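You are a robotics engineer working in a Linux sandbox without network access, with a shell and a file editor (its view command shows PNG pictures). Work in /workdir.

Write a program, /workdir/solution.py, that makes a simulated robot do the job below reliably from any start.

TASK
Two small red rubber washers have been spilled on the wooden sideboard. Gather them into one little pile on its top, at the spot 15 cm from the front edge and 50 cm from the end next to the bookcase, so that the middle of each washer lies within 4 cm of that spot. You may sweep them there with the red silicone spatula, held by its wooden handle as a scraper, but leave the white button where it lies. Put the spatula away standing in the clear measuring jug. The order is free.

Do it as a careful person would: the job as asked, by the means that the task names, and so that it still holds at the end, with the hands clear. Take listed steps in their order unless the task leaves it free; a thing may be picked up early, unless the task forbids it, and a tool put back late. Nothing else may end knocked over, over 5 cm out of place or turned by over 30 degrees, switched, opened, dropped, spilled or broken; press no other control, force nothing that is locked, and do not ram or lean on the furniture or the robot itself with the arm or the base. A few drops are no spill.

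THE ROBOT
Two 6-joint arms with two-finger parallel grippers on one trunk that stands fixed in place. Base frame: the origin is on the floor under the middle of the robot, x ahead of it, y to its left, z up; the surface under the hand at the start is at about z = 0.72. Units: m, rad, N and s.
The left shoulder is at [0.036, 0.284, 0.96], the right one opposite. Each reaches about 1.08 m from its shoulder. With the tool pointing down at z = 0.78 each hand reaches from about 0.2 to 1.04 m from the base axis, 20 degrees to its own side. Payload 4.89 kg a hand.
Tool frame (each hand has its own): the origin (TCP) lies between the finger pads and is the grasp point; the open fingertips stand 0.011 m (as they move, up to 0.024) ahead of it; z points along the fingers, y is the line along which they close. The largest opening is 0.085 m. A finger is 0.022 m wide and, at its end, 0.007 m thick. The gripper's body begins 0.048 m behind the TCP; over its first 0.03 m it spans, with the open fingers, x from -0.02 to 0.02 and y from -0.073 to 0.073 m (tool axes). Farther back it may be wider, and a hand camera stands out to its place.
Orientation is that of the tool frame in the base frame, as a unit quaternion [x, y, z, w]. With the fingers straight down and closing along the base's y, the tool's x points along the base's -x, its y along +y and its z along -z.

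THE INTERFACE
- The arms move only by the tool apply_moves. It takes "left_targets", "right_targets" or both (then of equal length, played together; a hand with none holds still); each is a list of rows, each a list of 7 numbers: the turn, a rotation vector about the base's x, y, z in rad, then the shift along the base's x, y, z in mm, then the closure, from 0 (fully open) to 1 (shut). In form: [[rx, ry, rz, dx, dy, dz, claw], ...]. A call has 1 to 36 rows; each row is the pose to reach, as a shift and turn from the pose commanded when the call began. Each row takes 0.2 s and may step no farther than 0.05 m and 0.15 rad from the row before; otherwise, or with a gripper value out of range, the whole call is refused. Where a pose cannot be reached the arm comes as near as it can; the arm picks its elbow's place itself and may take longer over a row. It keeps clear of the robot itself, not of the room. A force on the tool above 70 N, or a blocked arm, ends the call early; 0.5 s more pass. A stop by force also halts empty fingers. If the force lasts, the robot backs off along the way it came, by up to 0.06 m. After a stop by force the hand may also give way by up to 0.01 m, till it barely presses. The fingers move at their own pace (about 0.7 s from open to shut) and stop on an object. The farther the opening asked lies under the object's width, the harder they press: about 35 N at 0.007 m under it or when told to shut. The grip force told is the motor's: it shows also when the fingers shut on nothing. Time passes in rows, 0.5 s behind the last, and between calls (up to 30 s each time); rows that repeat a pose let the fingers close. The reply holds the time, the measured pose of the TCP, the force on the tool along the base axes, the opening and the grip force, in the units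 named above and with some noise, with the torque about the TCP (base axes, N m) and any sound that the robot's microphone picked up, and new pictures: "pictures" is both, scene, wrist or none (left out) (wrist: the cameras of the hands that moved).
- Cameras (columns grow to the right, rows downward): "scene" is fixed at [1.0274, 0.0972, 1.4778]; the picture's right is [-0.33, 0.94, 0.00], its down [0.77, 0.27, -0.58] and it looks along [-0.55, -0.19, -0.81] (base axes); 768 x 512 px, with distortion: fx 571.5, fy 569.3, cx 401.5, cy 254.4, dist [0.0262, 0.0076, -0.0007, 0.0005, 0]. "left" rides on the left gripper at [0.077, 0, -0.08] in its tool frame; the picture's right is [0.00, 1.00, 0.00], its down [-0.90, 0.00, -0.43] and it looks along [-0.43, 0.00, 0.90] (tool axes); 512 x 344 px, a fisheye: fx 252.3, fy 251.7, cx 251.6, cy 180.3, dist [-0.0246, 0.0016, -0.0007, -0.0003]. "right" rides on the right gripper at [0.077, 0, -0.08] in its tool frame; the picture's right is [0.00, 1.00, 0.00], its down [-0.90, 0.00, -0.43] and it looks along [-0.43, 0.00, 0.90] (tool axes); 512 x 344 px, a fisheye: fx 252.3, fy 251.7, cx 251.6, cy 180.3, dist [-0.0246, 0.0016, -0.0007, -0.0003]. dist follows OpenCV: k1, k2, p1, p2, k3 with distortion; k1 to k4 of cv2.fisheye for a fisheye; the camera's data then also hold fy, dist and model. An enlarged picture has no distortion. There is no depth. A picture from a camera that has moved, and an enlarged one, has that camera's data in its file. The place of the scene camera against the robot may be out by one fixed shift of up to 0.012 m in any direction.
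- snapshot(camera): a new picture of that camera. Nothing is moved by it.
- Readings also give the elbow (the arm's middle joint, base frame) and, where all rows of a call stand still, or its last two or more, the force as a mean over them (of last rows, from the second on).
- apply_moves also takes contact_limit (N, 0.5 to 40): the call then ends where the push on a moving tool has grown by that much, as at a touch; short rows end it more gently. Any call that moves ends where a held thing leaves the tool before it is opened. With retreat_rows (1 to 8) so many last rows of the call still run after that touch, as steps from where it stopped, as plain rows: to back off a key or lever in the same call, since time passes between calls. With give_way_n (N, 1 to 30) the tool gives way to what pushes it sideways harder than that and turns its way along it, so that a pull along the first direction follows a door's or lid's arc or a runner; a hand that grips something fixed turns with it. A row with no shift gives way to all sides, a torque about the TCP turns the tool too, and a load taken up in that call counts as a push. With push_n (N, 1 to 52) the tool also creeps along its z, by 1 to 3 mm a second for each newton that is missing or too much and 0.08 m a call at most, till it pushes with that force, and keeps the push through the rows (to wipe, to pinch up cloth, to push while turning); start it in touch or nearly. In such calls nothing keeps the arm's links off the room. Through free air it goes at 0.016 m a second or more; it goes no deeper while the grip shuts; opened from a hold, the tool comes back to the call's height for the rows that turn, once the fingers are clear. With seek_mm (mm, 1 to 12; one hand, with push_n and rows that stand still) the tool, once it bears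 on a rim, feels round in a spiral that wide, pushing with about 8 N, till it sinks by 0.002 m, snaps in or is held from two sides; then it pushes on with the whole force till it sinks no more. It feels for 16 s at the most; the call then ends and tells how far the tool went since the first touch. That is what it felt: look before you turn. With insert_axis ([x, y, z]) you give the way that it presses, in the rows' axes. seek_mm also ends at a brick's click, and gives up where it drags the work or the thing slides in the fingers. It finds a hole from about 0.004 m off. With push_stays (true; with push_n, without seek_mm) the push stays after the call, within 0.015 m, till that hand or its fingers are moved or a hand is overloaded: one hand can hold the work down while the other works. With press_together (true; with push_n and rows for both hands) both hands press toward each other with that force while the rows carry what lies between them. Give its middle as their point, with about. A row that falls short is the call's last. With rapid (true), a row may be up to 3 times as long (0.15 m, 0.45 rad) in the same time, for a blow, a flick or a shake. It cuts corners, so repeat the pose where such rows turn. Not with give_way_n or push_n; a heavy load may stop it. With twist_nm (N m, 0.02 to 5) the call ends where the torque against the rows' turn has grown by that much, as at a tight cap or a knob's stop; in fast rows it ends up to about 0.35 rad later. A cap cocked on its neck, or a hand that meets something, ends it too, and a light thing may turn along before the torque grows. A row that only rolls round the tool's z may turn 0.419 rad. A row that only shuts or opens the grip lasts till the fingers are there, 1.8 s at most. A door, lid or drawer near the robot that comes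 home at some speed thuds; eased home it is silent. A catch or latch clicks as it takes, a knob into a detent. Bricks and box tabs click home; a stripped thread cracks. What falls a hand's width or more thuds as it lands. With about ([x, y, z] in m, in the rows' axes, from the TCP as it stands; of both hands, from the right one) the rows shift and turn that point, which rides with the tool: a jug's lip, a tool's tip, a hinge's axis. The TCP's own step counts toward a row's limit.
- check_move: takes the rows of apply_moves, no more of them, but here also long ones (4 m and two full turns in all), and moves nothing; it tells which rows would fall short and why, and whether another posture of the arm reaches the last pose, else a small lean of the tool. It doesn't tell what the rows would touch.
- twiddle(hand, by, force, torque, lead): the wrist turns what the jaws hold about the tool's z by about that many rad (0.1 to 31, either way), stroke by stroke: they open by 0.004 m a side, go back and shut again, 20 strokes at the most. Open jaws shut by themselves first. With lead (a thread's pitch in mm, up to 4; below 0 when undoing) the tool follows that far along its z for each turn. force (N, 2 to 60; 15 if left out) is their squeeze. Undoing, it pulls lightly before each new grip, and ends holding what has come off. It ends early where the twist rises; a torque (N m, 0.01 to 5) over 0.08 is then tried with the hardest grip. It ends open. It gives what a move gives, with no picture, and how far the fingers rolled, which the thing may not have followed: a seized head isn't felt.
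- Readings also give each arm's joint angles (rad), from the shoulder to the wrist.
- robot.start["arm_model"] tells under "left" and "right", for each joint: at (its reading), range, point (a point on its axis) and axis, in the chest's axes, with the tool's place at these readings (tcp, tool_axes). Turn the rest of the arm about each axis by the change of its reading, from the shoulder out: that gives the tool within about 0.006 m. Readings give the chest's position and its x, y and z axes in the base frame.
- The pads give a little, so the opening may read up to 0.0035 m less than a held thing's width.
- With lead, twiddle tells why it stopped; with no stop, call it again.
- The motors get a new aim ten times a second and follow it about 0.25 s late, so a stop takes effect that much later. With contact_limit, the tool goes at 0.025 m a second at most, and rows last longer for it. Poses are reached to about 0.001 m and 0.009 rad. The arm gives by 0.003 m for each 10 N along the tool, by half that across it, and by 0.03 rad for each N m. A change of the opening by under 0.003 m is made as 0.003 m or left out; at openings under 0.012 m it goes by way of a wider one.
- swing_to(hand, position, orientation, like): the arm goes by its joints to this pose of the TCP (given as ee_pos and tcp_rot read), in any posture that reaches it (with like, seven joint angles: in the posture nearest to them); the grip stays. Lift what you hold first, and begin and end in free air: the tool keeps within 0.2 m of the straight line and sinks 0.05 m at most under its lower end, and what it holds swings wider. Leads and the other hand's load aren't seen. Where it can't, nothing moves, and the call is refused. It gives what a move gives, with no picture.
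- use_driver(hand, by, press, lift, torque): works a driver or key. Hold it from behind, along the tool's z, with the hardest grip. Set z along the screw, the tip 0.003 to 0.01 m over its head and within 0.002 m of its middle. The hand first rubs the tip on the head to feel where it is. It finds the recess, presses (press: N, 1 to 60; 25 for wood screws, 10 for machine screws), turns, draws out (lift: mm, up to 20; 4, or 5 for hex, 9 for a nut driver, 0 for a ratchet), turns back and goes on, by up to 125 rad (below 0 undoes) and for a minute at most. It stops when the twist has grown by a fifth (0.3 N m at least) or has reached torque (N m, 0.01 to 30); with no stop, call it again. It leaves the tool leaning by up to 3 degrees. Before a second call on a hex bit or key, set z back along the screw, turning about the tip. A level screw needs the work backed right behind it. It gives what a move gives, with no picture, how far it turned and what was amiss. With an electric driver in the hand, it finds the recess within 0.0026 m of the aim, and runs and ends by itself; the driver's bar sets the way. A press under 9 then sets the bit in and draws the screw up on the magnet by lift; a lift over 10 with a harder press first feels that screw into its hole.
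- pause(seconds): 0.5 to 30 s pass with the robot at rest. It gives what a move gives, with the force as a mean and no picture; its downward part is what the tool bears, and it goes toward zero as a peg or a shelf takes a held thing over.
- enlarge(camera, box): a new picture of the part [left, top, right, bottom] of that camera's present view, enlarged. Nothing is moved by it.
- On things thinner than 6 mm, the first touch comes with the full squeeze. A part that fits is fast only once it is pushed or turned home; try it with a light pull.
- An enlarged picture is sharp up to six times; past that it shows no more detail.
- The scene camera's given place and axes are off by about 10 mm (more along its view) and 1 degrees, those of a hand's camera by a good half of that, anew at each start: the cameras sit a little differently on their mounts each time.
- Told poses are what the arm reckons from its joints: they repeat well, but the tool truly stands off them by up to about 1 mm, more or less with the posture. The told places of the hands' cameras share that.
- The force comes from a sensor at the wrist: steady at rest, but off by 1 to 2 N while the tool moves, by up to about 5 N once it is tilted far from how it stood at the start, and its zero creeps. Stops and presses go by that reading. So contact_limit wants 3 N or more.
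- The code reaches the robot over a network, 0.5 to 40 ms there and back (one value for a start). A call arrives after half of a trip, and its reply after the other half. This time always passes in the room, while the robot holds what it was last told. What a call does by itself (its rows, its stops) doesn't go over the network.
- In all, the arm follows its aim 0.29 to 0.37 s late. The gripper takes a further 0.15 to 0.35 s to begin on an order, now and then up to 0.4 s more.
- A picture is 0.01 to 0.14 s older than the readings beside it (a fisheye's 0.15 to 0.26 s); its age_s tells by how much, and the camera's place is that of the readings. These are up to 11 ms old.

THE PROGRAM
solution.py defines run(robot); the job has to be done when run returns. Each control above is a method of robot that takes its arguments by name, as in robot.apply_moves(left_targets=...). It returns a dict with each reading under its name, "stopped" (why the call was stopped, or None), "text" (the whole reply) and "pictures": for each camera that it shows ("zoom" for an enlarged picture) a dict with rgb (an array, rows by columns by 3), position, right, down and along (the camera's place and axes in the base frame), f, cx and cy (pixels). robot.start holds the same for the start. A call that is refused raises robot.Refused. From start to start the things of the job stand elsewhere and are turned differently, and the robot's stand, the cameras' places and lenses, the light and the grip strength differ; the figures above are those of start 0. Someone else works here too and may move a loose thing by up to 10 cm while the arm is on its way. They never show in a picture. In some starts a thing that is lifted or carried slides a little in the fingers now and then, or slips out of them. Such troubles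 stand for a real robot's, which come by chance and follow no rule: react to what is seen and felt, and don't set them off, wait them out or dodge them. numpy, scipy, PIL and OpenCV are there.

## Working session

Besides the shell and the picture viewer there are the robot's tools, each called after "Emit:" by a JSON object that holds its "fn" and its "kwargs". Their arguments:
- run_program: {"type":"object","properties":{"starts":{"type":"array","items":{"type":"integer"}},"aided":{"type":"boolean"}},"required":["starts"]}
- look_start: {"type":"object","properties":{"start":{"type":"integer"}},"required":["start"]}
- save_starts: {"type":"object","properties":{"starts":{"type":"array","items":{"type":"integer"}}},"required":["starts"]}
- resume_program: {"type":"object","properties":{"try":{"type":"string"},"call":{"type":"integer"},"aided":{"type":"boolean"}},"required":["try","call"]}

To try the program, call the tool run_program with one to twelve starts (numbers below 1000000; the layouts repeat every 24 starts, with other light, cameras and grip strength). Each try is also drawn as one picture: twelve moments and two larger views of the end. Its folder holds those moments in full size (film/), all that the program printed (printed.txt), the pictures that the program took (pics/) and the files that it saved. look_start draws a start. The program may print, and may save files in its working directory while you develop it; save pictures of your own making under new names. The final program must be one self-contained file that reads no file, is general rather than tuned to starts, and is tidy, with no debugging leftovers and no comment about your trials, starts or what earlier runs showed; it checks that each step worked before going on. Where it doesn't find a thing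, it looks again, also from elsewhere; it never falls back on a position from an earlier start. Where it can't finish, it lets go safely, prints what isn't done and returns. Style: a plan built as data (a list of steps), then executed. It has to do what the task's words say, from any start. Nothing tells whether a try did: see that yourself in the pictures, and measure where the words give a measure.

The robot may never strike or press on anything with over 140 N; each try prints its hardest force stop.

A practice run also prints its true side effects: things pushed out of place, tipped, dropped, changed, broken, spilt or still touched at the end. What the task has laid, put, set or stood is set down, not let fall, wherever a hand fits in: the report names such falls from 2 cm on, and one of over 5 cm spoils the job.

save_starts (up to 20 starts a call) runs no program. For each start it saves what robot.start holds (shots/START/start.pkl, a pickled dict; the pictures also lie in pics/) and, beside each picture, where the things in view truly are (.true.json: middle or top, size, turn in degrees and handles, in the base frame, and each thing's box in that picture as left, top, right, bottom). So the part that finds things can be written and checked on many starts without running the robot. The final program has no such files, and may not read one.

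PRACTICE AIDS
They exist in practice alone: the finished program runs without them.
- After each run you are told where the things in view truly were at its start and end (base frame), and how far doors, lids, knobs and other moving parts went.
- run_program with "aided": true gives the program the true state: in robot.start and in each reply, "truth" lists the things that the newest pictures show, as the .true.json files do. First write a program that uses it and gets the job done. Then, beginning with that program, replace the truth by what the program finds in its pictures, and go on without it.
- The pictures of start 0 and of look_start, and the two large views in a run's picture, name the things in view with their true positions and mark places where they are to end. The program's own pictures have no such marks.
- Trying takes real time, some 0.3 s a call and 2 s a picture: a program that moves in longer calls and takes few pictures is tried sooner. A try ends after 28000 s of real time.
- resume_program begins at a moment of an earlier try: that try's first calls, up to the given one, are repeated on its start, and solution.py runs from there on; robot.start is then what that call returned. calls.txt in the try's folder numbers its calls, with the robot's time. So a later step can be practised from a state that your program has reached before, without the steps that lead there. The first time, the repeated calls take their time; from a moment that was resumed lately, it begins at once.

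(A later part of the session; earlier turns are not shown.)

```bash
cd /workdir && cat src/p3_motion.py src/p4_looking.py
```

```text
# ---------------------------------------------------------------------------- moving among the things

class Room:
    """What is known of the sideboard and of the things on it. The washers are named 0 and 1."""

    MARGINS = {'sideboard': 0.0, 'spatula': 0.002, 'button': 0.005, 0: 0.002, 1: 0.002}

    def __init__(self):
        self.board = self.button = self.metronome = self.jug = self.jug_handle = self.spatula = None
        self.washers = {}
        self.missing = {0, 1, 'spatula', 'jug'}
        self.surveyed = self.stowed = False

    @property
    def spot(self):
        return self.board.at(*SPOT)

    def distances(self, points):
        """For each obstacle by name, how far the points are from it."""
        local, depth = self.board.local(points), self.board.depth
        found = {'trunk': box_distance(points, *Arm.BEAM), 'wall': depth + 0.005 - local[..., 1]}
        if not self.surveyed:
            found['unseen'] = box_distance(local, (-2, 0, -1), (2, depth, 0.24))
            return found
        found['sideboard'] = np.minimum(box_distance(local, (0, 0, -1), (2, depth, 0)),
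                                        box_distance(local, (0, -0.04, -1), (2, 0, -0.07)))
        found['bookcase'] = box_distance(local, (-2, BOOKCASE_FRONT, -1), (BOOKCASE_SIDE, 2, 2))
        for name, place in [*self.washers.items(), ('button', self.button)]:
            if place is not None:
                found[name] = column_distance(points, place, (WASHER_RADIUS,) * 2, (-1, WASHER_HEIGHT / 2))
        if self.metronome is not None:
            found['metronome'] = self._from_metronome(local - self.board.local(self.metronome))
        if self.jug is not None:
            found['jug'] = self._from_jug(points)
        if self.stowed:
            found['spatula'] = column_distance(points, self.jug, (0.05, 0.11), (JUG_HEIGHT, SPATULA_LENGTH))
        elif self.spatula is not None:
            inside = (points - self.spatula[:3, 3]) @ self.spatula[:3, :3]
            half = SPATULA_THICKNESS / 2
            found['spatula'] = np.minimum(*(
                box_distance(inside, (-half, -width, -length), (half, width, 0)) for width, length in
                ((BLADE_HALF_WIDTH, BLADE_LENGTH), (HANDLE_HALF_WIDTH, SPATULA_LENGTH))))
        return found

    @staticmethod
    def _from_metronome(local):
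        """The tapered case, with the rod and its catch in front and the key at the side."""
        half = np.interp(local[..., 2], (0, METRONOME_HEIGHT), (METRONOME_HALF_FOOT, METRONOME_HALF_TOP))
        high = np.stack([half, half, np.full_like(half, METRONOME_HEIGHT)], -1)
        return np.min([box_distance(local, -high, high),
                       box_distance(local, (-0.015, -0.068, 0.05), (0.015, 0, 0.20)),
                       box_distance(local, (-0.020, -0.087, 0.05), (0.020, 0, 0.075)),
                       box_distance(local, (-0.085, -0.015, 0.015), (0, 0.015, 0.045))], 0)

    def _from_jug(self, points):
        """The body with its spout and handle; a handle that wasn't made out may be on any side."""
        body = column_distance(points, self.jug, (JUG_FOOT_RADIUS, JUG_RIM_RADIUS + 0.002), (0, JUG_HEIGHT))
        if self.jug_handle is None:
            return np.minimum(body, column_distance(points, self.jug, (0.107, 0.107), (0.035, JUG_HEIGHT)))
        inside = (points - self.jug) @ pose_of(self.jug, heading(self.jug_handle), UP)[:3, :3]
        return np.min([body, box_distance(inside, (0, -0.014, 0.035), (0.107, 0.014, 0.135)),
                       box_distance(inside, (-0.072, -0.014, 0.12), (0, 0.014, JUG_HEIGHT))], 0)

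    def clearances(self, balls, ignore=()):
        """The room that sets of balls leave beyond each obstacle's margin, along a new last axis."""
        return np.stack([(distance - balls[..., 3]).min(-1) - self.MARGINS.get(name, 0.012)
                         for name, distance in self.distances(balls[..., :3]).items()
                         if name not in ignore], -1)

    def exposure(self, spatulas, drift=0):
        """From 0 to about 1, how badly the spatula would land if it fell from these poses.

        It topples over a flat side, that of its lean plus the hand's drift, and needs a stretch of bare top there.
        """
        tip, axis = spatulas[..., :3, 3], spatulas[..., :3, 2]
        height = np.maximum(np.minimum(tip, tip - SPATULA_LENGTH * axis)[..., 2] - TOP_Z, 0)
        sides = heading(np.add.outer((-np.pi / 2, np.pi / 2), azimuth(spatulas[..., :3, 1])))
        stretch = 0.11 + 0.11 * np.abs(axis[..., 2]) + 0.3 * height
        u, v, _ = np.moveaxis(self.board.local(tip + stretch[..., None] * sides), -1, 0)
        off_the_top, on_the_wall = 0.25 - np.minimum(u, v) / 0.04, (v + 0.06 - self.board.depth) / 0.04
        harm = np.maximum(np.clip(off_the_top, 0, 1), 0.5 * np.clip(on_the_wall, 0, 1))
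        for place, radius, weight in ((self.metronome, 0.12, 1.0), (self.jug, 0.085, 0.4), (self.button, 0.045, 0.4)):
            if place is not None:
                nearest = np.clip(np.sum((place - tip) * sides, -1, keepdims=True), 0.05, SPATULA_LENGTH)
                harm = np.maximum(harm, weight * np.clip((radius - gap(tip + nearest * sides, place)) / 0.03, 0, 1))
        chance = np.clip(0.5 + 5 * np.sum(sides[0] * (drift - axis), -1), 0, 1)
        return chance * harm[0] + (1 - chance) * harm[1] + height


class Hand:
    """One arm with its gripper. While it holds the spatula, hold is the spatula's pose in the tool frame."""

    def __init__(self, name, job):
        self.name, self.job, self.arm = name, job, Arm(name, job.readings)
        self.opening, self.hold = FULL_OPENING, None
        picture = job.readings['pictures'][name]
        self.camera = np.linalg.inv(self.pose) @ pose_of(picture['position'], picture['right'], picture['along'])

    def reading(self, name):
        return np.array(self.job.readings[f'{self.name}_{name}'])

    @property
    def pose(self):
        axes = Rotation.from_quat(self.reading('tcp_rot')).as_matrix()
        return pose_of(self.reading('ee_pos'), axes[:, 0], axes[:, 2])

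    @property
    def tip(self):
        """Where the held spatula's tip is."""
        return (self.pose @ self.hold)[:3, 3]

    @property
    def pivot(self):
        """What goes straight in a move, in the tool frame: the scraper's tip, or else the TCP."""
        return self.hold if self.holds_as_scraper() else np.eye(4)

    @property
    def other(self):
        return next(hand for hand in self.job.hands if hand is not self)

    def balls(self, poses, **state):
        """Balls that fill the arm and its load at these poses; the state may give another opening or hold."""
        hold = state.get('hold', self.hold)
        balls = self.arm.balls(poses, state.get('opening', self.reading('grip_width')))
        return balls if hold is None else np.concatenate([balls, placed(poses @ hold, spatula_balls())], -2)

    def clearances(self, poses, ignore=(), **state):
        """The room left to each obstacle and to the other, parked arm, along a new last axis."""
        balls, other = self.balls(poses, **state), self.other.arm.balls(self.other.arm.parked(), FULL_OPENING)
        apart = (cdist(balls[..., :3].reshape(-1, 3), other[:, :3]) - other[:, 3]).min(1)
        apart = (apart.reshape(balls.shape[:-1]) - balls[..., 3]).min(-1, keepdims=True)
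        return np.concatenate([self.job.room.clearances(balls, ignore), apart - 0.03], -1)

    def room_left(self, poses, ignore=(), **state):
        """The least clearance at each pose; minus infinity where the pose is out of reach."""
        left = np.where(self.arm.reaches(poses), 0.0, -np.inf)
        within = np.isfinite(left)
        if within.any():
            left[within] = self.clearances(poses[within], ignore, **state).min(-1)
        return left

    def exposure(self, poses):
        return np.zeros(poses.shape[:-2]) if self.hold is None else self.job.room.exposure(poses @ self.hold)

    def leg_costs(self, poses, **state):
        """For the leg between any two of these poses: how long it takes, and more where a load is exposed."""
        hold, toil = state.get('hold', self.hold), 0.05 + self.arm.toil(poses[:, None], poses)
        if hold is None:
            return toil
        first, last = np.triu_indices(len(poses), 1)
        on_the_way = self.arm.between(poses[first], poses[last], (0.1, 0.3, 0.5, 0.7, 0.9), self.pivot)
        drift = 0.1 * (poses[last, :3, 3] - poses[first, :3, 3]) / toil[first, last, None]
        both_ways = self.job.room.exposure(on_the_way @ hold, np.array([[drift], [-drift]])).mean(1)
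        exposure = np.zeros_like(toil)
        exposure[first, last], exposure[last, first] = both_ways
        return toil * (1 + 25 * exposure)

    def stops_around(self, start, end):
        """Poses that a way might lead through: above and beside the straight one."""
        along, backward, _ = self.job.room.board.axes
        stops = []
        for pose in self.arm.between(start, end, (0, 0.5, 1), self.pivot):
            inward = unit(level(self.arm.base - pose[:3, 3]))
            shifts = [up * (UP + share * inward) for up in (0.03, 0.08, 0.16, 0.26) for share in (0, 0.6)]
            shifts += [up * UP + 0.06 * side for up in (0, 0.16) for side in (along, -along, backward, -backward)]
            stops.extend(shifted(pose, np.array([*shifts, 0.12 * inward, -0.08 * pose[:3, 2]])))
        return np.array(stops)

    def stops_over_top(self, start, end):
        """More such poses for the scraper: low over the top, and leaning toward one of its flat sides."""
        board, ends = self.job.room.board, np.stack([start, end]) @ self.hold
        u, v = grid([*board.local(ends[:, :3, 3])[:, 0], 0.45, 0.65], (0.12, 0.26))
        tips = np.concatenate([ends[:, :3, 3], board.at(u, v, 0.03)])
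        quarter, lean = grid(np.arange(4) * np.pi / 2, (-0.2, 0.2))
        faces = heading(azimuth(board.along) + quarter)
        x, z = np.concatenate([ends[:, :3, 0], faces]), np.concatenate([ends[:, :3, 2], lean[:, None] * faces - UP])
        return pose_of(tips[:, None], x, z).reshape(-1, 4, 4) @ np.linalg.inv(self.hold)

    def route(self, start, end, ignore=(), **state):
        """Waypoints of a short way with room to spare, or None. A load is kept low and away from the edges."""
        def is_free(nodes, least, first, last):
            poses = self.arm.way(nodes[first], nodes[last], self.pivot, 0.012, 0.05)
            return (np.all(self.arm.reaches(poses) | (effort(poses, start) < 0.015))
                    and np.all(self.clearances(poses, ignore, **state) >= least))

        stops = self.stops_around(start, end)
        if self.holds_as_scraper():
            stops = np.concatenate([stops, self.stops_over_top(start, end)])
        at_ends = self.clearances(np.stack([start, end]), ignore, **state).min(0) - 0.003
        for spare in (0.014, 0.004):
            least = np.minimum(at_ends, spare)
            free = self.arm.reaches(stops) & np.all(self.clearances(stops, ignore, **state) >= least, -1)
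            nodes = np.concatenate([[start], stops[free], [end]])
            path = cheapest_path(self.leg_costs(nodes, **state), functools.partial(is_free, nodes, least),
                                 np.exp(-effort(nodes[:, None], nodes) / 0.08))
            if path is not None:
                return nodes[path]
        return None

    def move(self, waypoints, step=0.04, limit=None):
        """Go straight from waypoint to waypoint; with a force limit, tell whether a touch ended it."""
        waypoints, rows = np.reshape(waypoints, (-1, 4, 4)), []
        for start, end, shift in zip([self.pose, *waypoints], waypoints, np.broadcast_to(step, len(waypoints))):
            rows += [*self.arm.way(start, end, self.pivot, shift, 0.13), end]
        rows = np.array(rows + rows[-1:])
        while len(rows):
            count = np.argmax(np.append(turn_between(rows[:36], self.pose) > 2.8, True))
            part, rows = rows[:count], rows[count:]
            turns = Rotation.from_matrix(part[:, :3, :3] @ self.pose[:3, :3].T).as_rotvec()
            shifts = 1000 * (part[:, :3, 3] - self.pose[:3, 3])
            stopped = self._play(np.hstack([turns, shifts]), **({'contact_limit': limit} if limit else {}))
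            if self.hold is not None and not self.pinches():
                self.hold = None
                self.job.room.missing.add('spatula')
                raise Setback('the spatula slipped out of the fingers')
            if stopped and limit:
                return True
            if stopped or effort(self.pose, part[-1]) > 0.012:
                raise Setback(f'the {self.name} arm did not get through: {stopped}')
        return False

    def travel(self, poses):
        """Travel to this pose, or to the first of these poses that a way leads to."""
        self.other.park()
        self._find_way(poses)

    def _find_way(self, poses):
        for pose in np.reshape(poses, (-1, 4, 4))[:8]:
            if effort(self.pose, pose) < 0.002:
                return
            waypoints = self.route(self.pose, pose)
            if waypoints is not None:
                self.move(waypoints, 0.04 if self.hold is None else 0.02)
                return
        raise Setback(f'there is no free way for the {self.name} arm')

    def park(self):
        if not self.is_parked():
            self._find_way(self.arm.parked())

    def is_parked(self):
        return effort(self.pose, self.arm.parked()) < 0.01

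    def open_to(self, opening):
        if opening != self.opening:
            self.opening = opening
            self._play(np.zeros((2, 6)))

    def pinches(self):
        """Whether the fingers stand as far apart as the handle is wide."""
        return abs(self.reading('grip_width') - 2 * HANDLE_HALF_WIDTH) < 0.007

    def holds_as_scraper(self):
        """Whether it has the handle near its end and nearly in line, with enough of it between the pads."""
        return (self.hold is not None and self.hold[2, 2] > np.cos(np.radians(42)) and self.hold[0, 0] > 0
                and 0.195 < held_length(self.hold) < SPATULA_LENGTH - 0.014)

    def _play(self, rows, **options):
        rows = np.column_stack([rows, np.full(len(rows), 1 - self.opening / FULL_OPENING)]).tolist()
        return self.job.call('apply_moves', **{f'{self.name}_targets': rows}, **options)['stopped']


# ---------------------------------------------------------------------------- looking

class Job:
    """The robot, its latest readings, and what it has seen."""

    def __init__(self, robot):
        self.robot, self.readings, self.room = robot, dict(robot.start), Room()
        self.left, self.right = self.hands = [Hand(name, self) for name in HANDS]
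        self.errors = {camera: np.zeros(6) for camera in CAMERAS}
        self.first_views = [self.view(*shot) for shot in robot.start['pictures'].items()]
        self.rounds, self.stalls = Counter(), Counter()

    def call(self, control, **arguments):
        try:
            reply = getattr(self.robot, control)(**arguments)
        except self.robot.Refused as refusal:
            raise Setback(f'a call was refused: {refusal}') from refusal
        self.readings.update(reply)
        return reply

    def view(self, camera, picture=None):
        picture = picture or self.call('snapshot', camera=camera)['pictures'][camera]
        body = np.vstack([hand.arm.balls(hand.pose, hand.reading('grip_width')) for hand in self.hands])
        return View(camera, picture, self.errors, body)

    def look(self, hand):
        """Take pictures with this hand's camera and the scene camera; gives the names of what is seen."""
        views = [self.view(hand.name), self.view('scene')]
        if hand.holds_as_scraper():
            holds = (find_hold(view, hand.pose, held_length(hand.hold)) for view in views)
            hand.hold = next((hold for hold in holds if hold is not None), hand.hold)
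        return self.note(views)

    def look_at(self, hand, points, through=()):
        """Bring the hand's camera to another place, where it has these points in clear view, and look."""
        points = np.reshape(points, (-1, 3))
        bearings = np.radians(np.arange(0, 360, 30))
        turns = np.concatenate([turned(hand.pose, bearings), pose_of(UP, heading(bearings), -UP)])
        right, down, distance = grid((-0.4, 0, 0.4), (-0.55, -0.2, 0.1), (0.25, 0.32, 0.4, 0.5))
        sights = carry(hand.camera, distance[:, None] * unit(np.column_stack([right, down, 1 + 0 * down])))
        nudges = np.column_stack(grid((-0.06, 0, 0.06), (-0.06, 0, 0.06), (0, 0.04, 0.08)))
        poses = shifted(turns[:, None], points.mean(0) - carry(turns, sights)).reshape(-1, 4, 4)
        poses = np.concatenate([shifted(hand.pose, nudges), poses])
        poses = poses[(hand.room_left(poses) > 0.012) & (effort(poses, hand.pose) > 0.03)]
        poses = poses[self.in_view(hand, poses, points, through)]
        sight = (poses @ hand.camera)[:, :3, 3] - points.mean(0)
        coarseness = np.sum(sight ** 2, -1) / sight[:, 2]
        hand.travel(poses[np.argsort(hand.arm.toil(hand.pose, poses) + coarseness + 2 * hand.exposure(poses))])
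        return self.look(hand)

    def in_view(self, hand, poses, points, through):
        """For each pose, whether the camera sees all the points from above, with nothing between."""
        cameras = poses @ hand.camera
        x, y, z = np.moveaxis(carry(np.linalg.inv(cameras), points), -1, 0)
        sights = points - cameras[:, None, :3, 3]
        good = (np.abs(x) < z) & (np.abs(y) < 0.66 * z) & (unit(sights)[..., 2] < -0.6)
        body = hand.balls(poses, hold=None if 'spatula' in through else hand.hold)[:, None]
        offsets = body[..., :3] - cameras[:, None, None, :3, 3]
        part = np.clip(np.sum(offsets * sights[:, :, None], -1) / np.sum(sights ** 2, -1)[..., None], 0, 1)
        passing = np.linalg.norm(offsets - part[..., None] * sights[:, :, None], axis=-1)
        own = np.linalg.norm(offsets, axis=-1) < body[..., 3] + 0.02
        good &= np.all(own | (passing > 1.2 * body[..., 3] + 0.018 * part), -1)
        rays = points[:, None] - np.linspace(0.06, 0.9, 15)[:, None] * sights[:, :, None]
        for name, distance in self.room.distances(rays).items():
            if name in {'jug', 'metronome', 'bookcase', 'trunk'} - set(through):
                good &= distance.min(-1) > 0.008
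        return good.all(-1)

    def note(self, views):
        """Bring the places of the things up to date; gives the names of what these views show."""
        room = self.room
        seen = self._note_washers(views) | self._note_jug(views)
        if all(hand.hold is None for hand in self.hands):
            seen |= self._note_spatula(views)
        room.metronome = self._place_of(views, metronome_solid(room.board), room.metronome)[0]
        whites = [(view, place) for view in views for place in find_discs(view, room.board, WHITE)]
        for (_, place), *others in cluster(whites, 0.012):
            if others and (room.button is None or gap(place, room.button) < MOVED_AT_MOST):
                room.button = place
                break
        room.missing -= seen
        return seen

    def _note_washers(self, views):
        room = self.room
        reds = [(view, place) for view in views for place in find_discs(view, room.board, RED)]
        sightings = [group[0] for group in cluster(reds, 0.014)][:6]

        def misfit(name, sighting):
            if sighting is None:
                return MOVED_AT_MOST
            distance = gap(sighting[1], room.washers[name]) if name in room.washers else 0
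            return min(distance, 0.9 * MOVED_AT_MOST) if name in room.missing else distance

        pair = min(itertools.permutations(sightings + [None, None], 2),
                   key=lambda pair: misfit(0, pair[0]) + misfit(1, pair[1]))
        seen = {name: sighting for name, sighting in enumerate(pair) if sighting is not None}
        for name, (view, place) in seen.items():
            if name in room.missing or view.grain(place) < 0.0022 or gap(place, room.washers[name]) > 0.008:
                room.washers[name] = place
        return set(seen)

    def _place_of(self, views, solid, last, lost=False):
        """Where a solid thing stands now, and whether the views show it. While hidden, it stays where it was."""
        place, match = (None, 0) if last is None else fit_solid(views, solid, last)
        if match < 0.55 and (lost or last is None or shows_solid(views, solid, last)):
            other, other_match = find_solid(views, self.room.board, solid, None if lost else last)
            if other_match > max(match + 0.12, 0.45):
                place, match = other, other_match
        return (place, True) if match > 0.42 else (last, False)

    def _note_jug(self, views):
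        room, last = self.room, self.room.jug
        room.jug, seen = self._place_of(views, jug_solid(), last, 'jug' in room.missing)
        if seen and (room.jug_handle is None or gap(room.jug, last) > 0.015):
            room.jug_handle = find_jug_handle(views, room.jug)
        return {'jug'} if seen else set()

    def _note_spatula(self, views):
        room = self.room
        if room.jug is not None:
            reds = np.array([red_in_jug(view, room.board, room.jug) for view in views])
            if np.sum(reds > 0.15) >= (1 if room.stowed else 2) and not np.any(reds < 0.15):
                room.stowed = True
                return {'spatula'}
        poses = (find_spatula(some, room.board, room.spatula) for some in (views, views[:1]))
        pose = next((pose for pose in poses if pose is not None), None)
        if pose is None:
            return set()
        room.spatula, room.stowed = pose, False
        return {'spatula'}

    def confirm(self, name, hand, points, through=()):
        """Look at a thing from elsewhere, twice if need be, and have it searched for unless it is seen."""
        if not any(name in self.look_at(hand, points, through) for _ in range(2)):
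            self.miss(name)

    def miss(self, name):
        self.room.missing.add(name)
        raise Setback(f'{"a washer" if name in (0, 1) else "the " + name} is not where it was')


# Places for the left hand over the top, as u, v and the angle by which its camera looks toward the end.
OUTLOOKS = ((0.85, 0.08, 0.0), (0.70, 0.10, 1.2), (0.48, 0.00, 0.0), (0.42, 0.08, -1.2), (0.28, 0.00, 0.4))


def go_to_outlook(job, number):
    """Bring the left hand to an outlook; each time round, they lie a little elsewhere."""
    board, hand = job.room.board, job.left
    lap, index = divmod(number, len(OUTLOOKS))
    u, v, angle = np.add(OUTLOOKS[index], np.sin(2.0 * lap) * np.array([0.06, 0.04, 0.5]))
    pose = pose_of(board.at(u, v, 0.33), -heading(azimuth(board.backward) - angle), -UP)
    inward, up = grid(np.arange(0, 0.3, 0.02), (0, 0.04, 0.08, 0.12))
    shifts = inward[:, None] * unit(level(hand.arm.base - pose[:3, 3])) + up[:, None] * UP
    poses = shifted(pose, shifts[np.argsort(inward + up)])
    hand.travel(poses[hand.room_left(poses) > 0.025])


def survey(job):
    """Raise both hands, look over the top from several sides, and measure it."""
    room = job.room
    for hand in (job.right, job.left):
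        if not hand.is_parked():
            hand.move([shifted(hand.pose, max(TOP_Z + 0.38 - hand.pose[2, 3], 0) * UP), hand.arm.parked()])
    views = [job.view(camera) for camera in CAMERAS]
    room.board = rough_sideboard(job.first_views + views)
    room.board = find_end(job.first_views + views, room.board)
    for index in range(len(OUTLOOKS)):
        go_to_outlook(job, job.rounds[survey] * len(OUTLOOKS) + index)
        views.append(job.view('left'))
    calibrate(views, room.board, job.errors)
    room.board = fit_edges(views, find_end(views, room.board))
    job.note(views)
    room.surveyed = True


def search(job):
    """Look for what is missing from another side, with the hands free."""
    if holder(job):
        put_down(job)
    go_to_outlook(job, job.rounds[search] + 2)
    job.look(job.left)
```

```bash
cd /workdir && cat src/p5_spatula.py src/p6_sweep.py src/p7_plan.py
```

```text
# ---------------------------------------------------------------------------- handling the spatula

# To sweep, the left hand pinches the handle near its end, nearly in line with it. The fingers get
# round the handle like that where it stands out over the front edge.
SCRAPER_ANGLE, SCRAPER_LENGTHS, OVERHANG = np.radians(27), (0.222, 0.229, 0.236), 0.042
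HOVER = 0.035

Grip = namedtuple('Grip', 'hand hold twist cost', defaults=(np.eye(4), 0))
Grip.__doc__ = """A way to take the spatula. Where the fingers come down askew, they turn it by twist."""


def scraper_grips(job):
    return [Grip(job.left, hold_of(SCRAPER_ANGLE, length)) for length in SCRAPER_LENGTHS]


def carrying_grips(job):
    """Ways to pinch the handle where it lies on the top, with the fingertips just clear of that."""
    angles = np.radians([30, 45, 60, 75, 90, 105, 120, 128, 135, -60, -75, -90, -105, -120, -128, -135, -150])
    grips = []
    for hand, angle, length in itertools.product(job.hands, angles, (0.122, 0.145, 0.17, 0.2, 0.23)):
        hold = hold_of(angle, length)
        face = np.sign(angle) * hold[:3, 0]
        upright, leaning = abs(np.sin(angle)), abs(np.cos(angle))
        reach = (fingertip(2 * HANDLE_HALF_WIDTH) - PAD_MIDDLE[2]) * upright + 0.011 * leaning
        rise = reach + 0.001 - SPATULA_THICKNESS / 2
        cost = 3 * length + 0.5 * leaning ** 2 + (0.3 if hand is job.right else 0)
        grips.append(Grip(hand, pose_of(hold[:3, 3] - rise * face, face, hold[:3, 2]), cost=cost))
    return grips


def grip_room(grip, spatulas):
    """The room left for taking or laying the spatula at these poses with this grip."""
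    tools = np.reshape(spatulas, (-1, 4, 4)) @ np.linalg.inv(grip.hold)
    left = grip.hand.room_left(tools, ('spatula',), opening=HANDLE_OPENING, hold=None)
    return np.where(grip.hand.arm.reaches(shifted(tools, HOVER * UP)), left, -np.inf)


def lies_clear(room, spatulas):
    """For each of these poses, whether the spatula lies clear of everything else there."""
    return room.clearances(placed(spatulas, spatula_balls()), ('spatula', 'sideboard')).min(-1) > 0.012


def fitted(room, grip):
    """The grip with the least twist at which it can take the spatula where that lies, or None."""
    angles = np.radians([0, 11, -11, 22, -22, 33, -33])
    axes = np.column_stack([0 * angles, np.sin(angles), np.cos(angles)])
    twists = pose_of((grip.hold[:3, 3] @ grip.hold[:3, 2]) * (axes - [0, 0, 1]), [1, 0, 0], axes)
    spatulas = room.spatula @ twists
    fits = (grip_room(grip, spatulas) > 0.002) & (lies_clear(room, spatulas) | (angles == 0))
    best = np.argmax(fits)
    return grip._replace(twist=twists[best], cost=grip.cost + 3 * abs(angles[best])) if fits[best] else None


def places_at_edge(job):
    """Poses with the handle out over the front edge, where the left hand can take it for sweeping."""
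    board, grip = job.room.board, scraper_grips(job)[0]
    u, slant = grid(np.arange(0.2, 1.0, 0.025), np.radians(np.arange(-45, 46, 9)))
    angle = azimuth(board.backward) + slant
    places = lying(board.at(u, -OVERHANG) + (SCRAPER_LENGTHS[0] - BLADE_MIDDLE) * heading(angle), angle)
    places = places[lies_clear(job.room, places)]
    left = np.min([grip_room(grip, turned(places, slack)) for slack in (-0.04, 0, 0.04)], 0)
    roll = job.left.arm.roll(places @ np.linalg.inv(grip.hold))
    return places[(left > 0.004) & (np.abs(roll) < Arm.ROLL - 0.1)]


def places_on_top(room):
    """Poses with all of the spatula on the top."""
    u, v, angle = grid(np.arange(0.3, 0.95, 0.06), (0.05, 0.11, 0.17, 0.23), np.radians(np.arange(0, 360, 20)))
    places = lying(room.board.at(u, v), angle)
    ends = carry(places, np.array([[0, 0, 0], [0, 0, -SPATULA_LENGTH]]))
    return places[(room.board.inset(ends).min(-1) > 0.02) & lies_clear(room, places)]


def plan_carry(job):
    """A grip and a place to carry the spatula to: the front edge, or a stop on the way there."""
    room, grips, edge = job.room, carrying_grips(job), places_at_edge(job)
    now = [grip for grip in (fitted(room, grip) for grip in grips) if grip is not None]

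    def costs(some_grips, places):
        return np.array([np.where(grip_room(grip, places) > 0, grip.cost, np.inf)
                         for grip in some_grips]).reshape(len(some_grips), len(places))

    def best_carry(places, onward):
        """Tries the likeliest pairs of grip and place, and prefers one with a low way between."""
        bounds = costs(now, places) + onward + effort(places, room.spatula)
        order, best, plan = bounds.copy(), np.inf, None
        for _ in range(min(np.isfinite(bounds).sum(), 14)):
            row, column = np.unravel_index(np.argmin(order), order.shape)
            grip, place = now[row], places[column]
            ends = shifted(np.stack([room.spatula @ grip.twist, place]) @ np.linalg.inv(grip.hold), HOVER * UP)
            if bounds[row, column] < best:
                way = grip.hand.route(*ends, ('spatula',), hold=grip.hold, opening=2 * HANDLE_HALF_WIDTH)
                cost = np.inf if way is None else bounds[row, column] + 3 * (way[:, 2, 3].max() - ends[1, 2, 3])
                best, plan = min((best, plan), (cost, (grip, place)), key=lambda item: item[0])
            order[row] += 0.1
            order[:, column] += 0.02
            order[row, column] = np.inf
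        return plan

    slant = np.arccos(np.clip(edge[:, :3, 2] @ room.board.backward, -1, 1))
    plan = best_carry(edge, 0.4 * slant)
    if plan is None:
        stops = places_on_top(room)
        stops = stops[effort(stops, room.spatula) > 0.08]
        onward = [grip for grip, row in zip(grips, costs(grips, edge)) if np.isfinite(row).any()]
        plan = best_carry(stops, costs(onward, stops).min(0, initial=np.inf))
    if plan is None:
        room.missing.add('spatula')
        raise Setback('no way was found to bring the spatula to the front edge')
    return plan


def pick_up(job, grip):
    """Take the spatula with this grip; tells False where a look from close by shows it elsewhere."""
    room, hand, expected = job.room, grip.hand, job.room.spatula
    to_tool = grip.twist @ np.linalg.inv(grip.hold)
    hand.open_to(HANDLE_OPENING + 0.025 * abs(grip.twist[1, 2]))
    heights = shifted(expected @ to_tool, np.array([0.1, 0.07, HOVER])[:, None] * UP)
    hand.travel(heights[hand.room_left(heights) > 0])
    if 'spatula' not in job.look(hand):
        job.miss('spatula')
    tool = room.spatula @ to_tool
    if (effort(room.spatula, expected) > 0.02 or not hand.arm.reaches(tool, slack=0.007)
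            or hand.clearances(tool, ('spatula',), opening=HANDLE_OPENING).min() < -0.004):
        return False
    hand.move(shifted(tool, 0.03 * UP))
    if hand.move(tool, 0.004, limit=5) and effort(hand.pose, tool) > 0.003:
        raise Setback('the fingers met something on the way to the spatula')
    hand.open_to(0)
    if not hand.pinches():
        raise Setback('the fingers missed the spatula')
    hand.hold, room.spatula = grip.hold, None
    hand.move(shifted(hand.pose, HOVER * UP), 0.015)
    return True


def lay_down(job, hand, places):
    """Lay the spatula at the first of these places that the hand gets to, and look at it."""
    hand.travel(shifted(np.reshape(places, (-1, 4, 4)) @ np.linalg.inv(hand.hold), HOVER * UP))
    above = hand.pose
    hand.move(shifted(above, np.array([0.01 - HOVER, -HOVER])[:, None] * UP), (0.005, 0.0025), limit=6)
    spatula, hand.hold = hand.pose @ hand.hold, None
    job.room.spatula = lying(spatula[:3, 3] - BLADE_MIDDLE * spatula[:3, 2], azimuth(spatula[:3, 2]))
    hand.open_to(HANDLE_OPENING)
    hand.move(shifted(above, 0.01 * UP), 0.015)
    job.confirm('spatula', hand, carry(job.room.spatula, np.array([[0, 0, 0], [0, 0, -0.15]])))


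def holder(job):
    return next((hand for hand in job.hands if hand.hold is not None), None)


def put_down(job):
    """Lay the spatula at the front edge or, failing that, handle last wherever the top is bare."""
    hand, choices = holder(job), []
    for places, slope in ((places_at_edge(job), 0), (places_on_top(job.room), 0.07)):
        places = pose_of(places[:, :3, 3], UP, places[:, :3, 2] - slope * UP)
        places = places[grip_room(Grip(hand, hand.hold), places) > 0]
        choices.extend(places[np.argsort(hand.arm.toil(hand.pose, places @ np.linalg.inv(hand.hold)))[:4]])
    lay_down(job, hand, choices)


def take_spatula(job):
    """Take the spatula for sweeping or, where it doesn't lie right for that, lay it better."""
    if holder(job):
        put_down(job)
        return
    for grip in scraper_grips(job):
        if grip_room(grip, job.room.spatula)[0] > 0.002:
            pick_up(job, grip)
            return
    grip, place = plan_carry(job)
    if pick_up(job, grip):
        lay_down(job, grip.hand, place)


# ---------------------------------------------------------------------------- sweeping

# The blade skims just over the top with its tip trailing a little, so that it rides up rather than
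# digs in where a washer sticks. A stroke's style is the blade's tilt, the face that pushes, and how
# far behind the washer it comes down.
Style = namedtuple('Style', 'tilt face behind cost')
STYLES = [Style(np.radians(tilt), face, behind, tilt_cost + face_cost + behind_cost)
          for tilt, tilt_cost in ((-6, 0), (3, 0.6))
          for face, face_cost in ((1, 0), (-1, 0.2))
          for behind, behind_cost in ((0.028, 0), (0.022, 0.05))]
SKIM, BLADE_HOVER, BLADE_TO_WASHER, WASHERS_APART = 0.0007, 0.022, 0.0155, 0.026
LONGEST_STROKE, LONGEST_PUSH, PUSH_STEP = 0.1, 0.022, 0.005
EXPOSURE_WEIGHT = 8

Stroke = namedtuple('Stroke', 'cost style blade target')
Stroke.__doc__ = """A straight stroke: the blade's pose at its start, and where the washer is to go."""


def blade_paths(room, washer, target):
    """For each style: the blade's poses along a stroke, and its cost, which is high where they are exposed."""
    washer, target = washer[..., None, None, :], target[..., None, None, :]
    way, length = unit(level(target - washer)), gap(target, washer)[..., 0]
    tilt, face, behind, cost = np.array(STYLES).T[..., None, None]
    part = np.linspace(0, 1, 4)[:, None]
    tips = level((1 - part) * (washer - behind * way) + part * (target - BLADE_TO_WASHER * way)) + TOP_Z * UP
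    blades = pose_of(tips, face * way, np.sin(tilt) * way - np.cos(tilt) * UP)
    exposed = 1 + EXPOSURE_WEIGHT * room.exposure(blades).mean(-1)
    return blades, (1 + length / LONGEST_STROKE) / 2 * (cost.ravel() + 0.06 * exposed) + length * exposed


def best_stroke(job, name, washer, target):
    """The best stroke from here to the target that the arm can make, or None."""
    hand = job.left
    blades, cost = blade_paths(job.room, washer, target)
    tools = shifted((blades @ np.linalg.inv(hand.hold))[:, :, None], np.array([0.001, BLADE_HOVER])[:, None] * UP)
    cost += 0.1 * hand.arm.toil(hand.pose, tools[:, 0, 1])
    cost += 0.15 * np.array([job.stalls[style.tilt, style.face] for style in STYLES])
    cost[~hand.arm.reaches(tools).all((1, 2)) | (job.room.board.inset(blades[:, 0, :3, 3]) < 0.002)] = np.inf
    for index in np.argsort(cost)[:np.isfinite(cost).sum()]:
        if hand.room_left(tools[index, 0], (name,)).min() > 0 and hand.room_left(tools[index, 1:], (0, 1)).min() > 0:
            return Stroke(cost[index], STYLES[index], blades[index, 0], target)
    return None


def strokes_along(job, name, washer, target):
    """The strokes that take a washer straight to the target, or None."""
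    line = np.linspace(washer, target, 30)
    if any(distance.min() < min(distance[0], WASHER_RADIUS + 0.008) - 1e-4 for obstacle, distance
           in job.room.distances(line).items() if obstacle in ('jug', 'metronome', 'button')):
        return None
    stops = np.linspace(washer, target, int(np.ceil(gap(washer, target) / LONGEST_STROKE)) + 1)
    strokes = list(itertools.takewhile(bool, (best_stroke(job, name, *part) for part in zip(stops, stops[1:]))))
    return strokes if len(strokes) == len(stops) - 1 else None


def pushed_along(other, washer, targets):
    """Where the other washer ends when this one is swept straight to each target, and the cost of jostling it."""
    way = unit(level(targets - washer))
    ahead = np.sum((other - washer) * way, -1)
    aside = np.abs(np.cross(way, other - washer)[..., 2])
    front = gap(targets, washer) + np.sqrt(np.maximum(WASHERS_APART ** 2 - aside ** 2, 0))
    caught = (ahead > -0.03) & (aside < BLADE_HALF_WIDTH + WASHER_RADIUS + 0.003)
    shift = np.where(caught, np.maximum(front - ahead, 0), 0)
    return other + shift[..., None] * way, 3 * shift + 0.15 * (caught & (ahead < front + 0.003))


def plan_stroke(job, name):
    """The first stroke on the best way to the pile: straight, or round one corner."""
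    room, washer = job.room, job.room.washers[name]
    spot, other = level(room.spot) + washer[2] * UP, room.washers.get(1 - name, washer + 1)
    radius, angle = grid((0.004, 0.008, 0.012, 0.016), np.radians(np.arange(0, 360, 30)))
    goals = spot + radius[:, None] * heading(angle)
    corners = top_cells(room.board, 0.02, WASHER_HEIGHT / 2).reshape(-1, 3)
    out, back = gap(corners, washer), gap(corners, spot)
    corners = corners[(room.board.inset(corners) > 0.045) & (out > 0.025) & (back > 0.04)
                      & (out + back < gap(washer, spot) + 0.3)]

    def ways_from(start, count):
        """The best goals from this place, each with how untidy it leaves the pile."""
        moved, jostling = pushed_along(other, start, goals)
        partner = moved if gap(other, spot) < 0.06 else goals + WASHERS_APART * unit(level(other - spot))
        untidy = (gap(goals, spot) ** 2 + gap(partner, spot) ** 2) / 0.004 + jostling
        untidy[gap(goals, start) < 0.006] = np.inf
        return [(untidy[index], goals[index]) for index in np.argsort(untidy)[:count]]

    ways = [(untidy, [washer, goal]) for untidy, goal in ways_from(washer, 12)]
    ways += [(untidy + 0.2 + pushed_along(other, washer, corner)[1], [washer, corner, goal])
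             for corner in corners for untidy, goal in ways_from(corner, 2)]
    bounds = [extra + blade_paths(room, np.array(way[:-1]), np.array(way[1:]))[1].min(-1).sum() for extra, way in ways]
    best, first, tries = np.inf, None, 0
    for index in np.argsort(bounds):
        if bounds[index] > best or tries > 15:
            break
        extra, way = ways[index]
        legs = list(itertools.takewhile(bool, (strokes_along(job, name, *leg) for leg in zip(way, way[1:]))))
        cost = extra + sum(stroke.cost for leg in legs for stroke in leg)
        if len(legs) == len(way) - 1 and cost < best:
            best, first = cost, legs[0][0]._replace(target=way[1])
        tries += first is not None
    if first is None:
        raise Setback('no way was found to sweep a washer to the spot')
    return first


def set_blade_down(hand, blade):
    """Feel for the top, which also tells how far the spatula stands out of the fingers."""
    tools = shifted(blade @ np.linalg.inv(hand.hold), np.array([0.006, -0.015])[:, None] * UP)
    touched = hand.move(tools, (0.004, 0.001), limit=3)
    height = hand.tip[2] - TOP_Z
    hand.hold = shifted(hand.hold, height * hand.hold[:3, 2])
    if not touched or height > 0.012:
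        raise Setback('the blade did not find the top where it should be')


def next_push(job, name, stroke, way):
    """The tool's poses for a push on toward the target, and the washer's shift; None if it can't go on.

    The blade first backs off, and is set right in its tilt and height, with its middle behind the washer.
    """
    hand, washer = job.left, job.room.washers[name]
    offset, remaining = level(washer - hand.tip), level(stroke.target - washer)
    ahead, aside = offset @ way, offset - (offset @ way) * way
    if (not 0.006 < ahead < 0.045 or np.linalg.norm(aside) > 0.02
            or remaining @ way < max(0.9 * np.linalg.norm(remaining), 0.004)):
        return None
    advance = remaining / np.ceil(np.linalg.norm(remaining) / LONGEST_PUSH)
    back = min(ahead - BLADE_TO_WASHER - 0.004, 0) * way
    for centring in (aside, 0 * aside):
        tips = level(hand.tip + centring + np.linspace(back, (ahead - BLADE_TO_WASHER) * way + advance, 5))
        blades = pose_of(tips + (TOP_Z + SKIM) * UP, stroke.blade[:3, 0], stroke.blade[:3, 2])
        tools = blades @ np.linalg.inv(hand.hold)
        if hand.room_left(shifted(tools, 0.002 * UP), (0, 1)).min() > -0.005:
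            return [shifted(hand.pose, back), tools[0], tools[-1]], advance
    return None


def strays(job):
    """The washers that are still to be swept, the nearest to the spot first."""
    room = job.room
    allowed = 0.026 if job.rounds[sweep] < 16 else SPOT_RADIUS - 0.008
    away = {name: gap(place, room.spot) for name, place in room.washers.items() if name not in room.missing}
    return sorted((name for name in away if away[name] > allowed), key=away.get)


def gathered(job):
    room = job.room
    return not room.missing & {0, 1} and all(gap(place, room.spot) < SPOT_RADIUS - 0.004
                                             for place in room.washers.values())


def sweep(job):
    """Set the blade down behind a washer, push for as long as it goes along, and look where it has come to."""
    hand, room, name = job.left, job.room, strays(job)[0]
    job.stalls[sweep] += 1
    if job.stalls[sweep] % 5 == 0:
        put_down(job)
        raise Setback('the strokes get nowhere, so the spatula is taken anew')
    stroke, start = plan_stroke(job, name), room.washers[name]
    way = unit(level(stroke.target - start))
    job.stalls[stroke.style.tilt, stroke.style.face] += 1
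    hand.travel(shifted(stroke.blade @ np.linalg.inv(hand.hold), BLADE_HOVER * UP))
    job.look(hand)
    if gap(room.washers[name], start) > 0.007 or not hand.holds_as_scraper():
        return
    set_blade_down(hand, stroke.blade)
    touched_with, unseen, going = hand.hold, 0, True
    while going and (push := next_push(job, name, stroke, way)):
        before = room.washers[name]
        if not hand.move(push[0], PUSH_STEP, limit=4):
            room.washers[name] = before + push[1]
        unseen = 0 if name in job.look(hand) else unseen + 1
        going = unseen < 3 and gap(room.washers[name], before) > 0.003 and effort(hand.hold, touched_with) < 0.04
    hand.move(shifted(hand.pose, np.array([0.002, BLADE_HOVER])[:, None] * UP - 0.008 * way), 0.012)
    if name not in job.look(hand):
        job.confirm(name, hand, room.washers[name])
    if gap(room.washers[name], start) > min(0.3 * gap(start, stroke.target), 0.012):
        job.stalls.clear()


# ---------------------------------------------------------------------------- putting the spatula away

JUG_LEAN = np.radians(20)


def ways_into_jug(job):
    """For each way to lean the spatula into the jug, best first: the tool's poses from above to the floor."""
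    hand, foot = job.left, job.room.jug
    swing, face = grid(np.radians(np.arange(-180, 180, 15)), (-1, 1))
    away = heading(azimuth(foot - hand.arm.base) + swing)[:, None]
    part = np.linspace(0, 1, 5)[:, None]
    tips = foot + 0.02 * part * away + ((JUG_HEIGHT + 0.025) * (1 - part) + JUG_FLOOR * part) * UP
    axis = np.sin(JUG_LEAN) * away - np.cos(JUG_LEAN) * UP
    tools = pose_of(tips, face[:, None, None] * away, axis) @ np.linalg.inv(hand.hold)
    drawn_back = shifted(tools[:, -1], -0.1 * tools[:, -1, :3, 2])
    good = ((hand.room_left(tools, ('jug', 'sideboard')).min(1) > 0.005)
            & (hand.room_left(drawn_back, ('jug', 'sideboard')) > 0))
    cost = hand.arm.toil(hand.pose, tools[:, 0]) + 2.5 * hand.exposure(tools[:, 0])
    return tools[good][np.argsort(cost[good])]


def stand_in_jug(job):
    """Lean the spatula into the jug till it touches the floor, let go, and draw the hand back."""
    hand, room = job.left, job.room
    pile_stood = gathered(job)
    job.confirm('jug', hand, room.jug + JUG_WATER * UP, ('jug',))
    ways = ways_into_jug(job)
    if len(ways) == 0:
        raise Setback('no way was found into the jug')
    if gathered(job) < pile_stood:
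        return
    hand.travel(ways[:, 0])
    above, *_, floor = ways[np.argmin(effort(ways[:, 0], hand.pose))]
    touched = hand.move([above, shifted(floor, 0.012 * UP), shifted(floor, -0.02 * UP)], (0.005, 0.005, 0.0015), limit=3)
    job.look(hand)
    stands = touched and hand.tip[2] < TOP_Z + 0.025 and gap(hand.tip, room.jug) < JUG_FOOT_RADIUS
    if not stands or gathered(job) < pile_stood:
        hand.move(above, 0.01)
        raise Setback('a washer has been moved' if stands else 'the blade did not come to the floor of the jug')
    hand.hold, room.stowed = None, True
    hand.open_to(HANDLE_OPENING)
    hand.move(shifted(hand.pose, -0.1 * hand.pose[:3, 2]), 0.012)
    job.confirm('spatula', hand, room.jug + JUG_WATER * UP, ('jug',))


def clear_hands(job):
    """Raise the hands out of the way, after a last look at the pile."""
    try:
        if not job.left.is_parked():
            job.look_at(job.left, job.room.spot)
    finally:
        for hand in job.hands:
            hand.park()


def recover(job):
    """After a setback, open empty fingers and lift off whatever they were near."""
    for hand in job.hands:
        if hand.hold is None and hand.opening == 0:
            hand.open_to(HANDLE_OPENING)
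        lifted = shifted(hand.pose, 0.03 * UP)
        if (job.room.surveyed and not hand.is_parked() and hand.arm.reaches(lifted)
                and hand.room_left(hand.pose[None])[0] < 0.012):
            hand.move(lifted, 0.012)


# ---------------------------------------------------------------------------- the plan

Step = namedtuple('Step', 'goal action ready done rounds')

PLAN = [
    Step('measure the sideboard', survey, rounds=3,
         ready=lambda job: True,
         done=lambda job: job.room.surveyed),
    Step('find the washers, the spatula and the jug', search, rounds=20,
         ready=lambda job: job.room.surveyed,
         done=lambda job: not job.room.missing),
    Step('take the spatula by its handle', take_spatula, rounds=18,
         ready=lambda job: not job.room.missing & {'spatula', 'jug'} and not given_up(job, stand_in_jug),
         done=lambda job: job.left.holds_as_scraper() or job.room.stowed),
    Step('sweep the washers together at the spot', sweep, rounds=40,
         ready=lambda job: job.left.holds_as_scraper(),
         done=lambda job: not strays(job)),
    Step('stand the spatula in the jug', stand_in_jug, rounds=8,
         ready=lambda job: job.left.hold is not None,
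         done=lambda job: job.room.stowed),
    Step('let go of the spatula', put_down, rounds=3,
         ready=lambda job: True,
         done=lambda job: not holder(job)),
    Step('clear the hands', clear_hands, rounds=3,
         ready=lambda job: job.room.surveyed and not holder(job),
         done=lambda job: all(hand.is_parked() for hand in job.hands)),
]


def given_up(job, action):
    return any(step.action is action and job.rounds[action] >= step.rounds for step in PLAN)


def next_step(job):
    """The first step that can be taken and isn't done, or None."""
    return next((step for step in PLAN
                 if not given_up(job, step.action) and step.ready(job) and not step.done(job)), None)


def run(robot):
    job = Job(robot)
    while step := next_step(job):
        try:
            step.action(job)
        except Exception as setback:  # whatever went wrong, the spatula still has to be put away
            print(f'Trying to {step.goal}: {setback}.')
            with contextlib.suppress(Setback):
                recover(job)
        job.rounds[step.action] += 1
    results = {'the washers lie at the spot': job.room.surveyed and gathered(job),
               'the spatula stands in the jug': job.room.stowed and 'spatula' not in job.room.missing,
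               'the hands are clear': all(hand.is_parked() for hand in job.hands)}
    for result, holds in results.items():
        print('Done:' if holds else 'Not done:', result)
```

```bash
cd /workdir && cat /tmp/met.py; cat dev/rec.py; ls runs | tail -40 | tr '\n' ' '; cat dev/jumps.py
```

```text
exec(open('/workdir/dev/lib.py').read())
np.set_printoptions(legacy='1.25',suppress=True,linewidth=200)
def looks(run):
    log=pickle.load(open(f'/workdir/runs/{run}/log.pkl','rb')); d={}; arms={h:Arm(h,log[0][2]) for h in HANDS}; groups=[]; cur=[]; errors=log[-1][2]['state']['errors']
    for i,(n,k,r) in enumerate(log):
        d.update(r)
        if n=='snapshot':
            p=dict(r['pictures'][k['camera']]); p['rgb']=cv2.imdecode(p['rgb'],1)
            body=np.vstack([arms[h].balls(tp(d,h),d[h+'_grip_width']) for h in HANDS]); cur.append((k['camera'],p,errors,body)); st=r['stack'][0]
        if cur and (st!='survey' and len(cur)==2 or st=='survey' and len(cur)==8): groups.append((i,cur)); cur=[]
    b=log[-1][2]['state']['board']
    return groups,Sideboard(b['corner'],b['backward'],b['depth']),log
if __name__=='__main__':
  ims=[]
  for run in sys.argv[1:]:
    G,b,log=looks(run); V=[View(*x) for x in G[0][1]]; S=metronome_solid(b); T=true_board(int(run.split('start')[1])); true=T.at(.18,.219)
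    out=[]
    for du in (-.02,0,.02,.04,.06):
        p,m=fit_solid(V,S,true+du*b.along); out.append('%s %.2f'%((1000*(T.local(p)-T.local(true))[:2]).round().astype(int),m))
    print(run,' | '.join(out))
    for v in V[-2:]+V[:1]:
        im=v.picture['rgb'][...,::-1].copy(); P=v.project(silhouette(v,true+S.corners)); P=P[np.isfinite(P[:,0])]
        for q in P[::3]: cv2.circle(im,tuple(q.round().astype(int)),0,(0,255,0))
        c=P.mean(0).astype(int); im=cv2.copyMakeBorder(im,200,200,200,200,0)[np.clip(c[1],-100,600)+100:,np.clip(c[0],-80,800)+80:][:200,:240]
        ims.append(cv2.resize(im,(240,200)))
  cv2.imwrite('/tmp/a.png',np.vstack([np.hstack(ims[i:i+6]) for i in range(0,len(ims),6)]))


import pickle as _pickle, copy as _copy, sys as _sys
class _Recorder:
    def __init__(self, robot):
        self._robot, self.start, self.Refused, self.log = robot, robot.start, robot.Refused, [('start', {}, self._pack(robot.start))]
    def _pack(self, r):
        r = dict(r); r.pop('text', None)
        r['pictures'] = {c: dict(p, rgb=cv2.imencode('.png', p['rgb'])[1]) for c, p in (r.get('pictures') or {}).items()}
        f, stack = _sys._getframe(2), []
        while f and f.f_code.co_name != 'run':
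            stack.append(f.f_code.co_name)
            if f.f_code.co_name == 'call': job = f.f_locals['self']; r['state'] = _copy.deepcopy(dict({k: v for k, v in vars(job.room).items() if k != 'board'}, board=job.room.board and vars(job.room.board), errors=job.errors, holds=[h.hold for h in job.hands]))
            f = f.f_back
        r['stack'] = [n for n in stack[::-1] if n not in ('call', '_play', '_find_way', 'view')]
        return r
    def __getattr__(self, name):
        def call(**k):
            r = getattr(self._robot, name)(**k); self.log.append((name, k, self._pack(r))); return r
        return call
_run = run
def run(robot):
    rec = _Recorder(robot)
    try:
        _run(rec)
    finally:
        _pickle.dump(rec.log, open('log.pkl', 'wb'))
033_start140 033_start141 033_start142 033_start143 034_start144 034_start145 034_start146 034_start147 034_start148 034_start149 034_start150 034_start151 034_start152 034_start153 034_start154 034_start155 035_start156 035_start157 035_start158 035_start159 035_start160 035_start161 035_start162 035_start163 035_start164 035_start165 035_start166 035_start167 036_start168 036_start169 036_start170 036_start171 036_start172 036_start173 036_start174 036_start175 036_start176 036_start177 036_start178 036_start179 """jumps.py RUNS: changes of the metronome, jug and button estimates"""
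exec(open('/workdir/dev/lib.py').read())
np.set_printoptions(legacy='1.25',suppress=True,linewidth=200)
for run in sys.argv[1:]:
    log=pickle.load(open(f'{run}/log.pkl','rb')); T=true_board(int(run.split('start')[1])); last={}; out=[]
    for i,(n,k,r) in enumerate(log):
        st=r.get('state') or {}
        for name in ('metronome','jug','button'):
            p=st.get(name)
            if p is None: continue
            if name in last and gap(p,last[name])>.012 or name=='metronome' and name not in last and gap(p,T.at(.18,.219))>.008: out.append('%d %s %s'%(i,name[:3],(1000*T.local(p)[:2]).round().astype(int)))
            last[name]=p
    if out or len(last)<3: print(run,list(last) if len(last)<3 else '',' | '.join(out))
```

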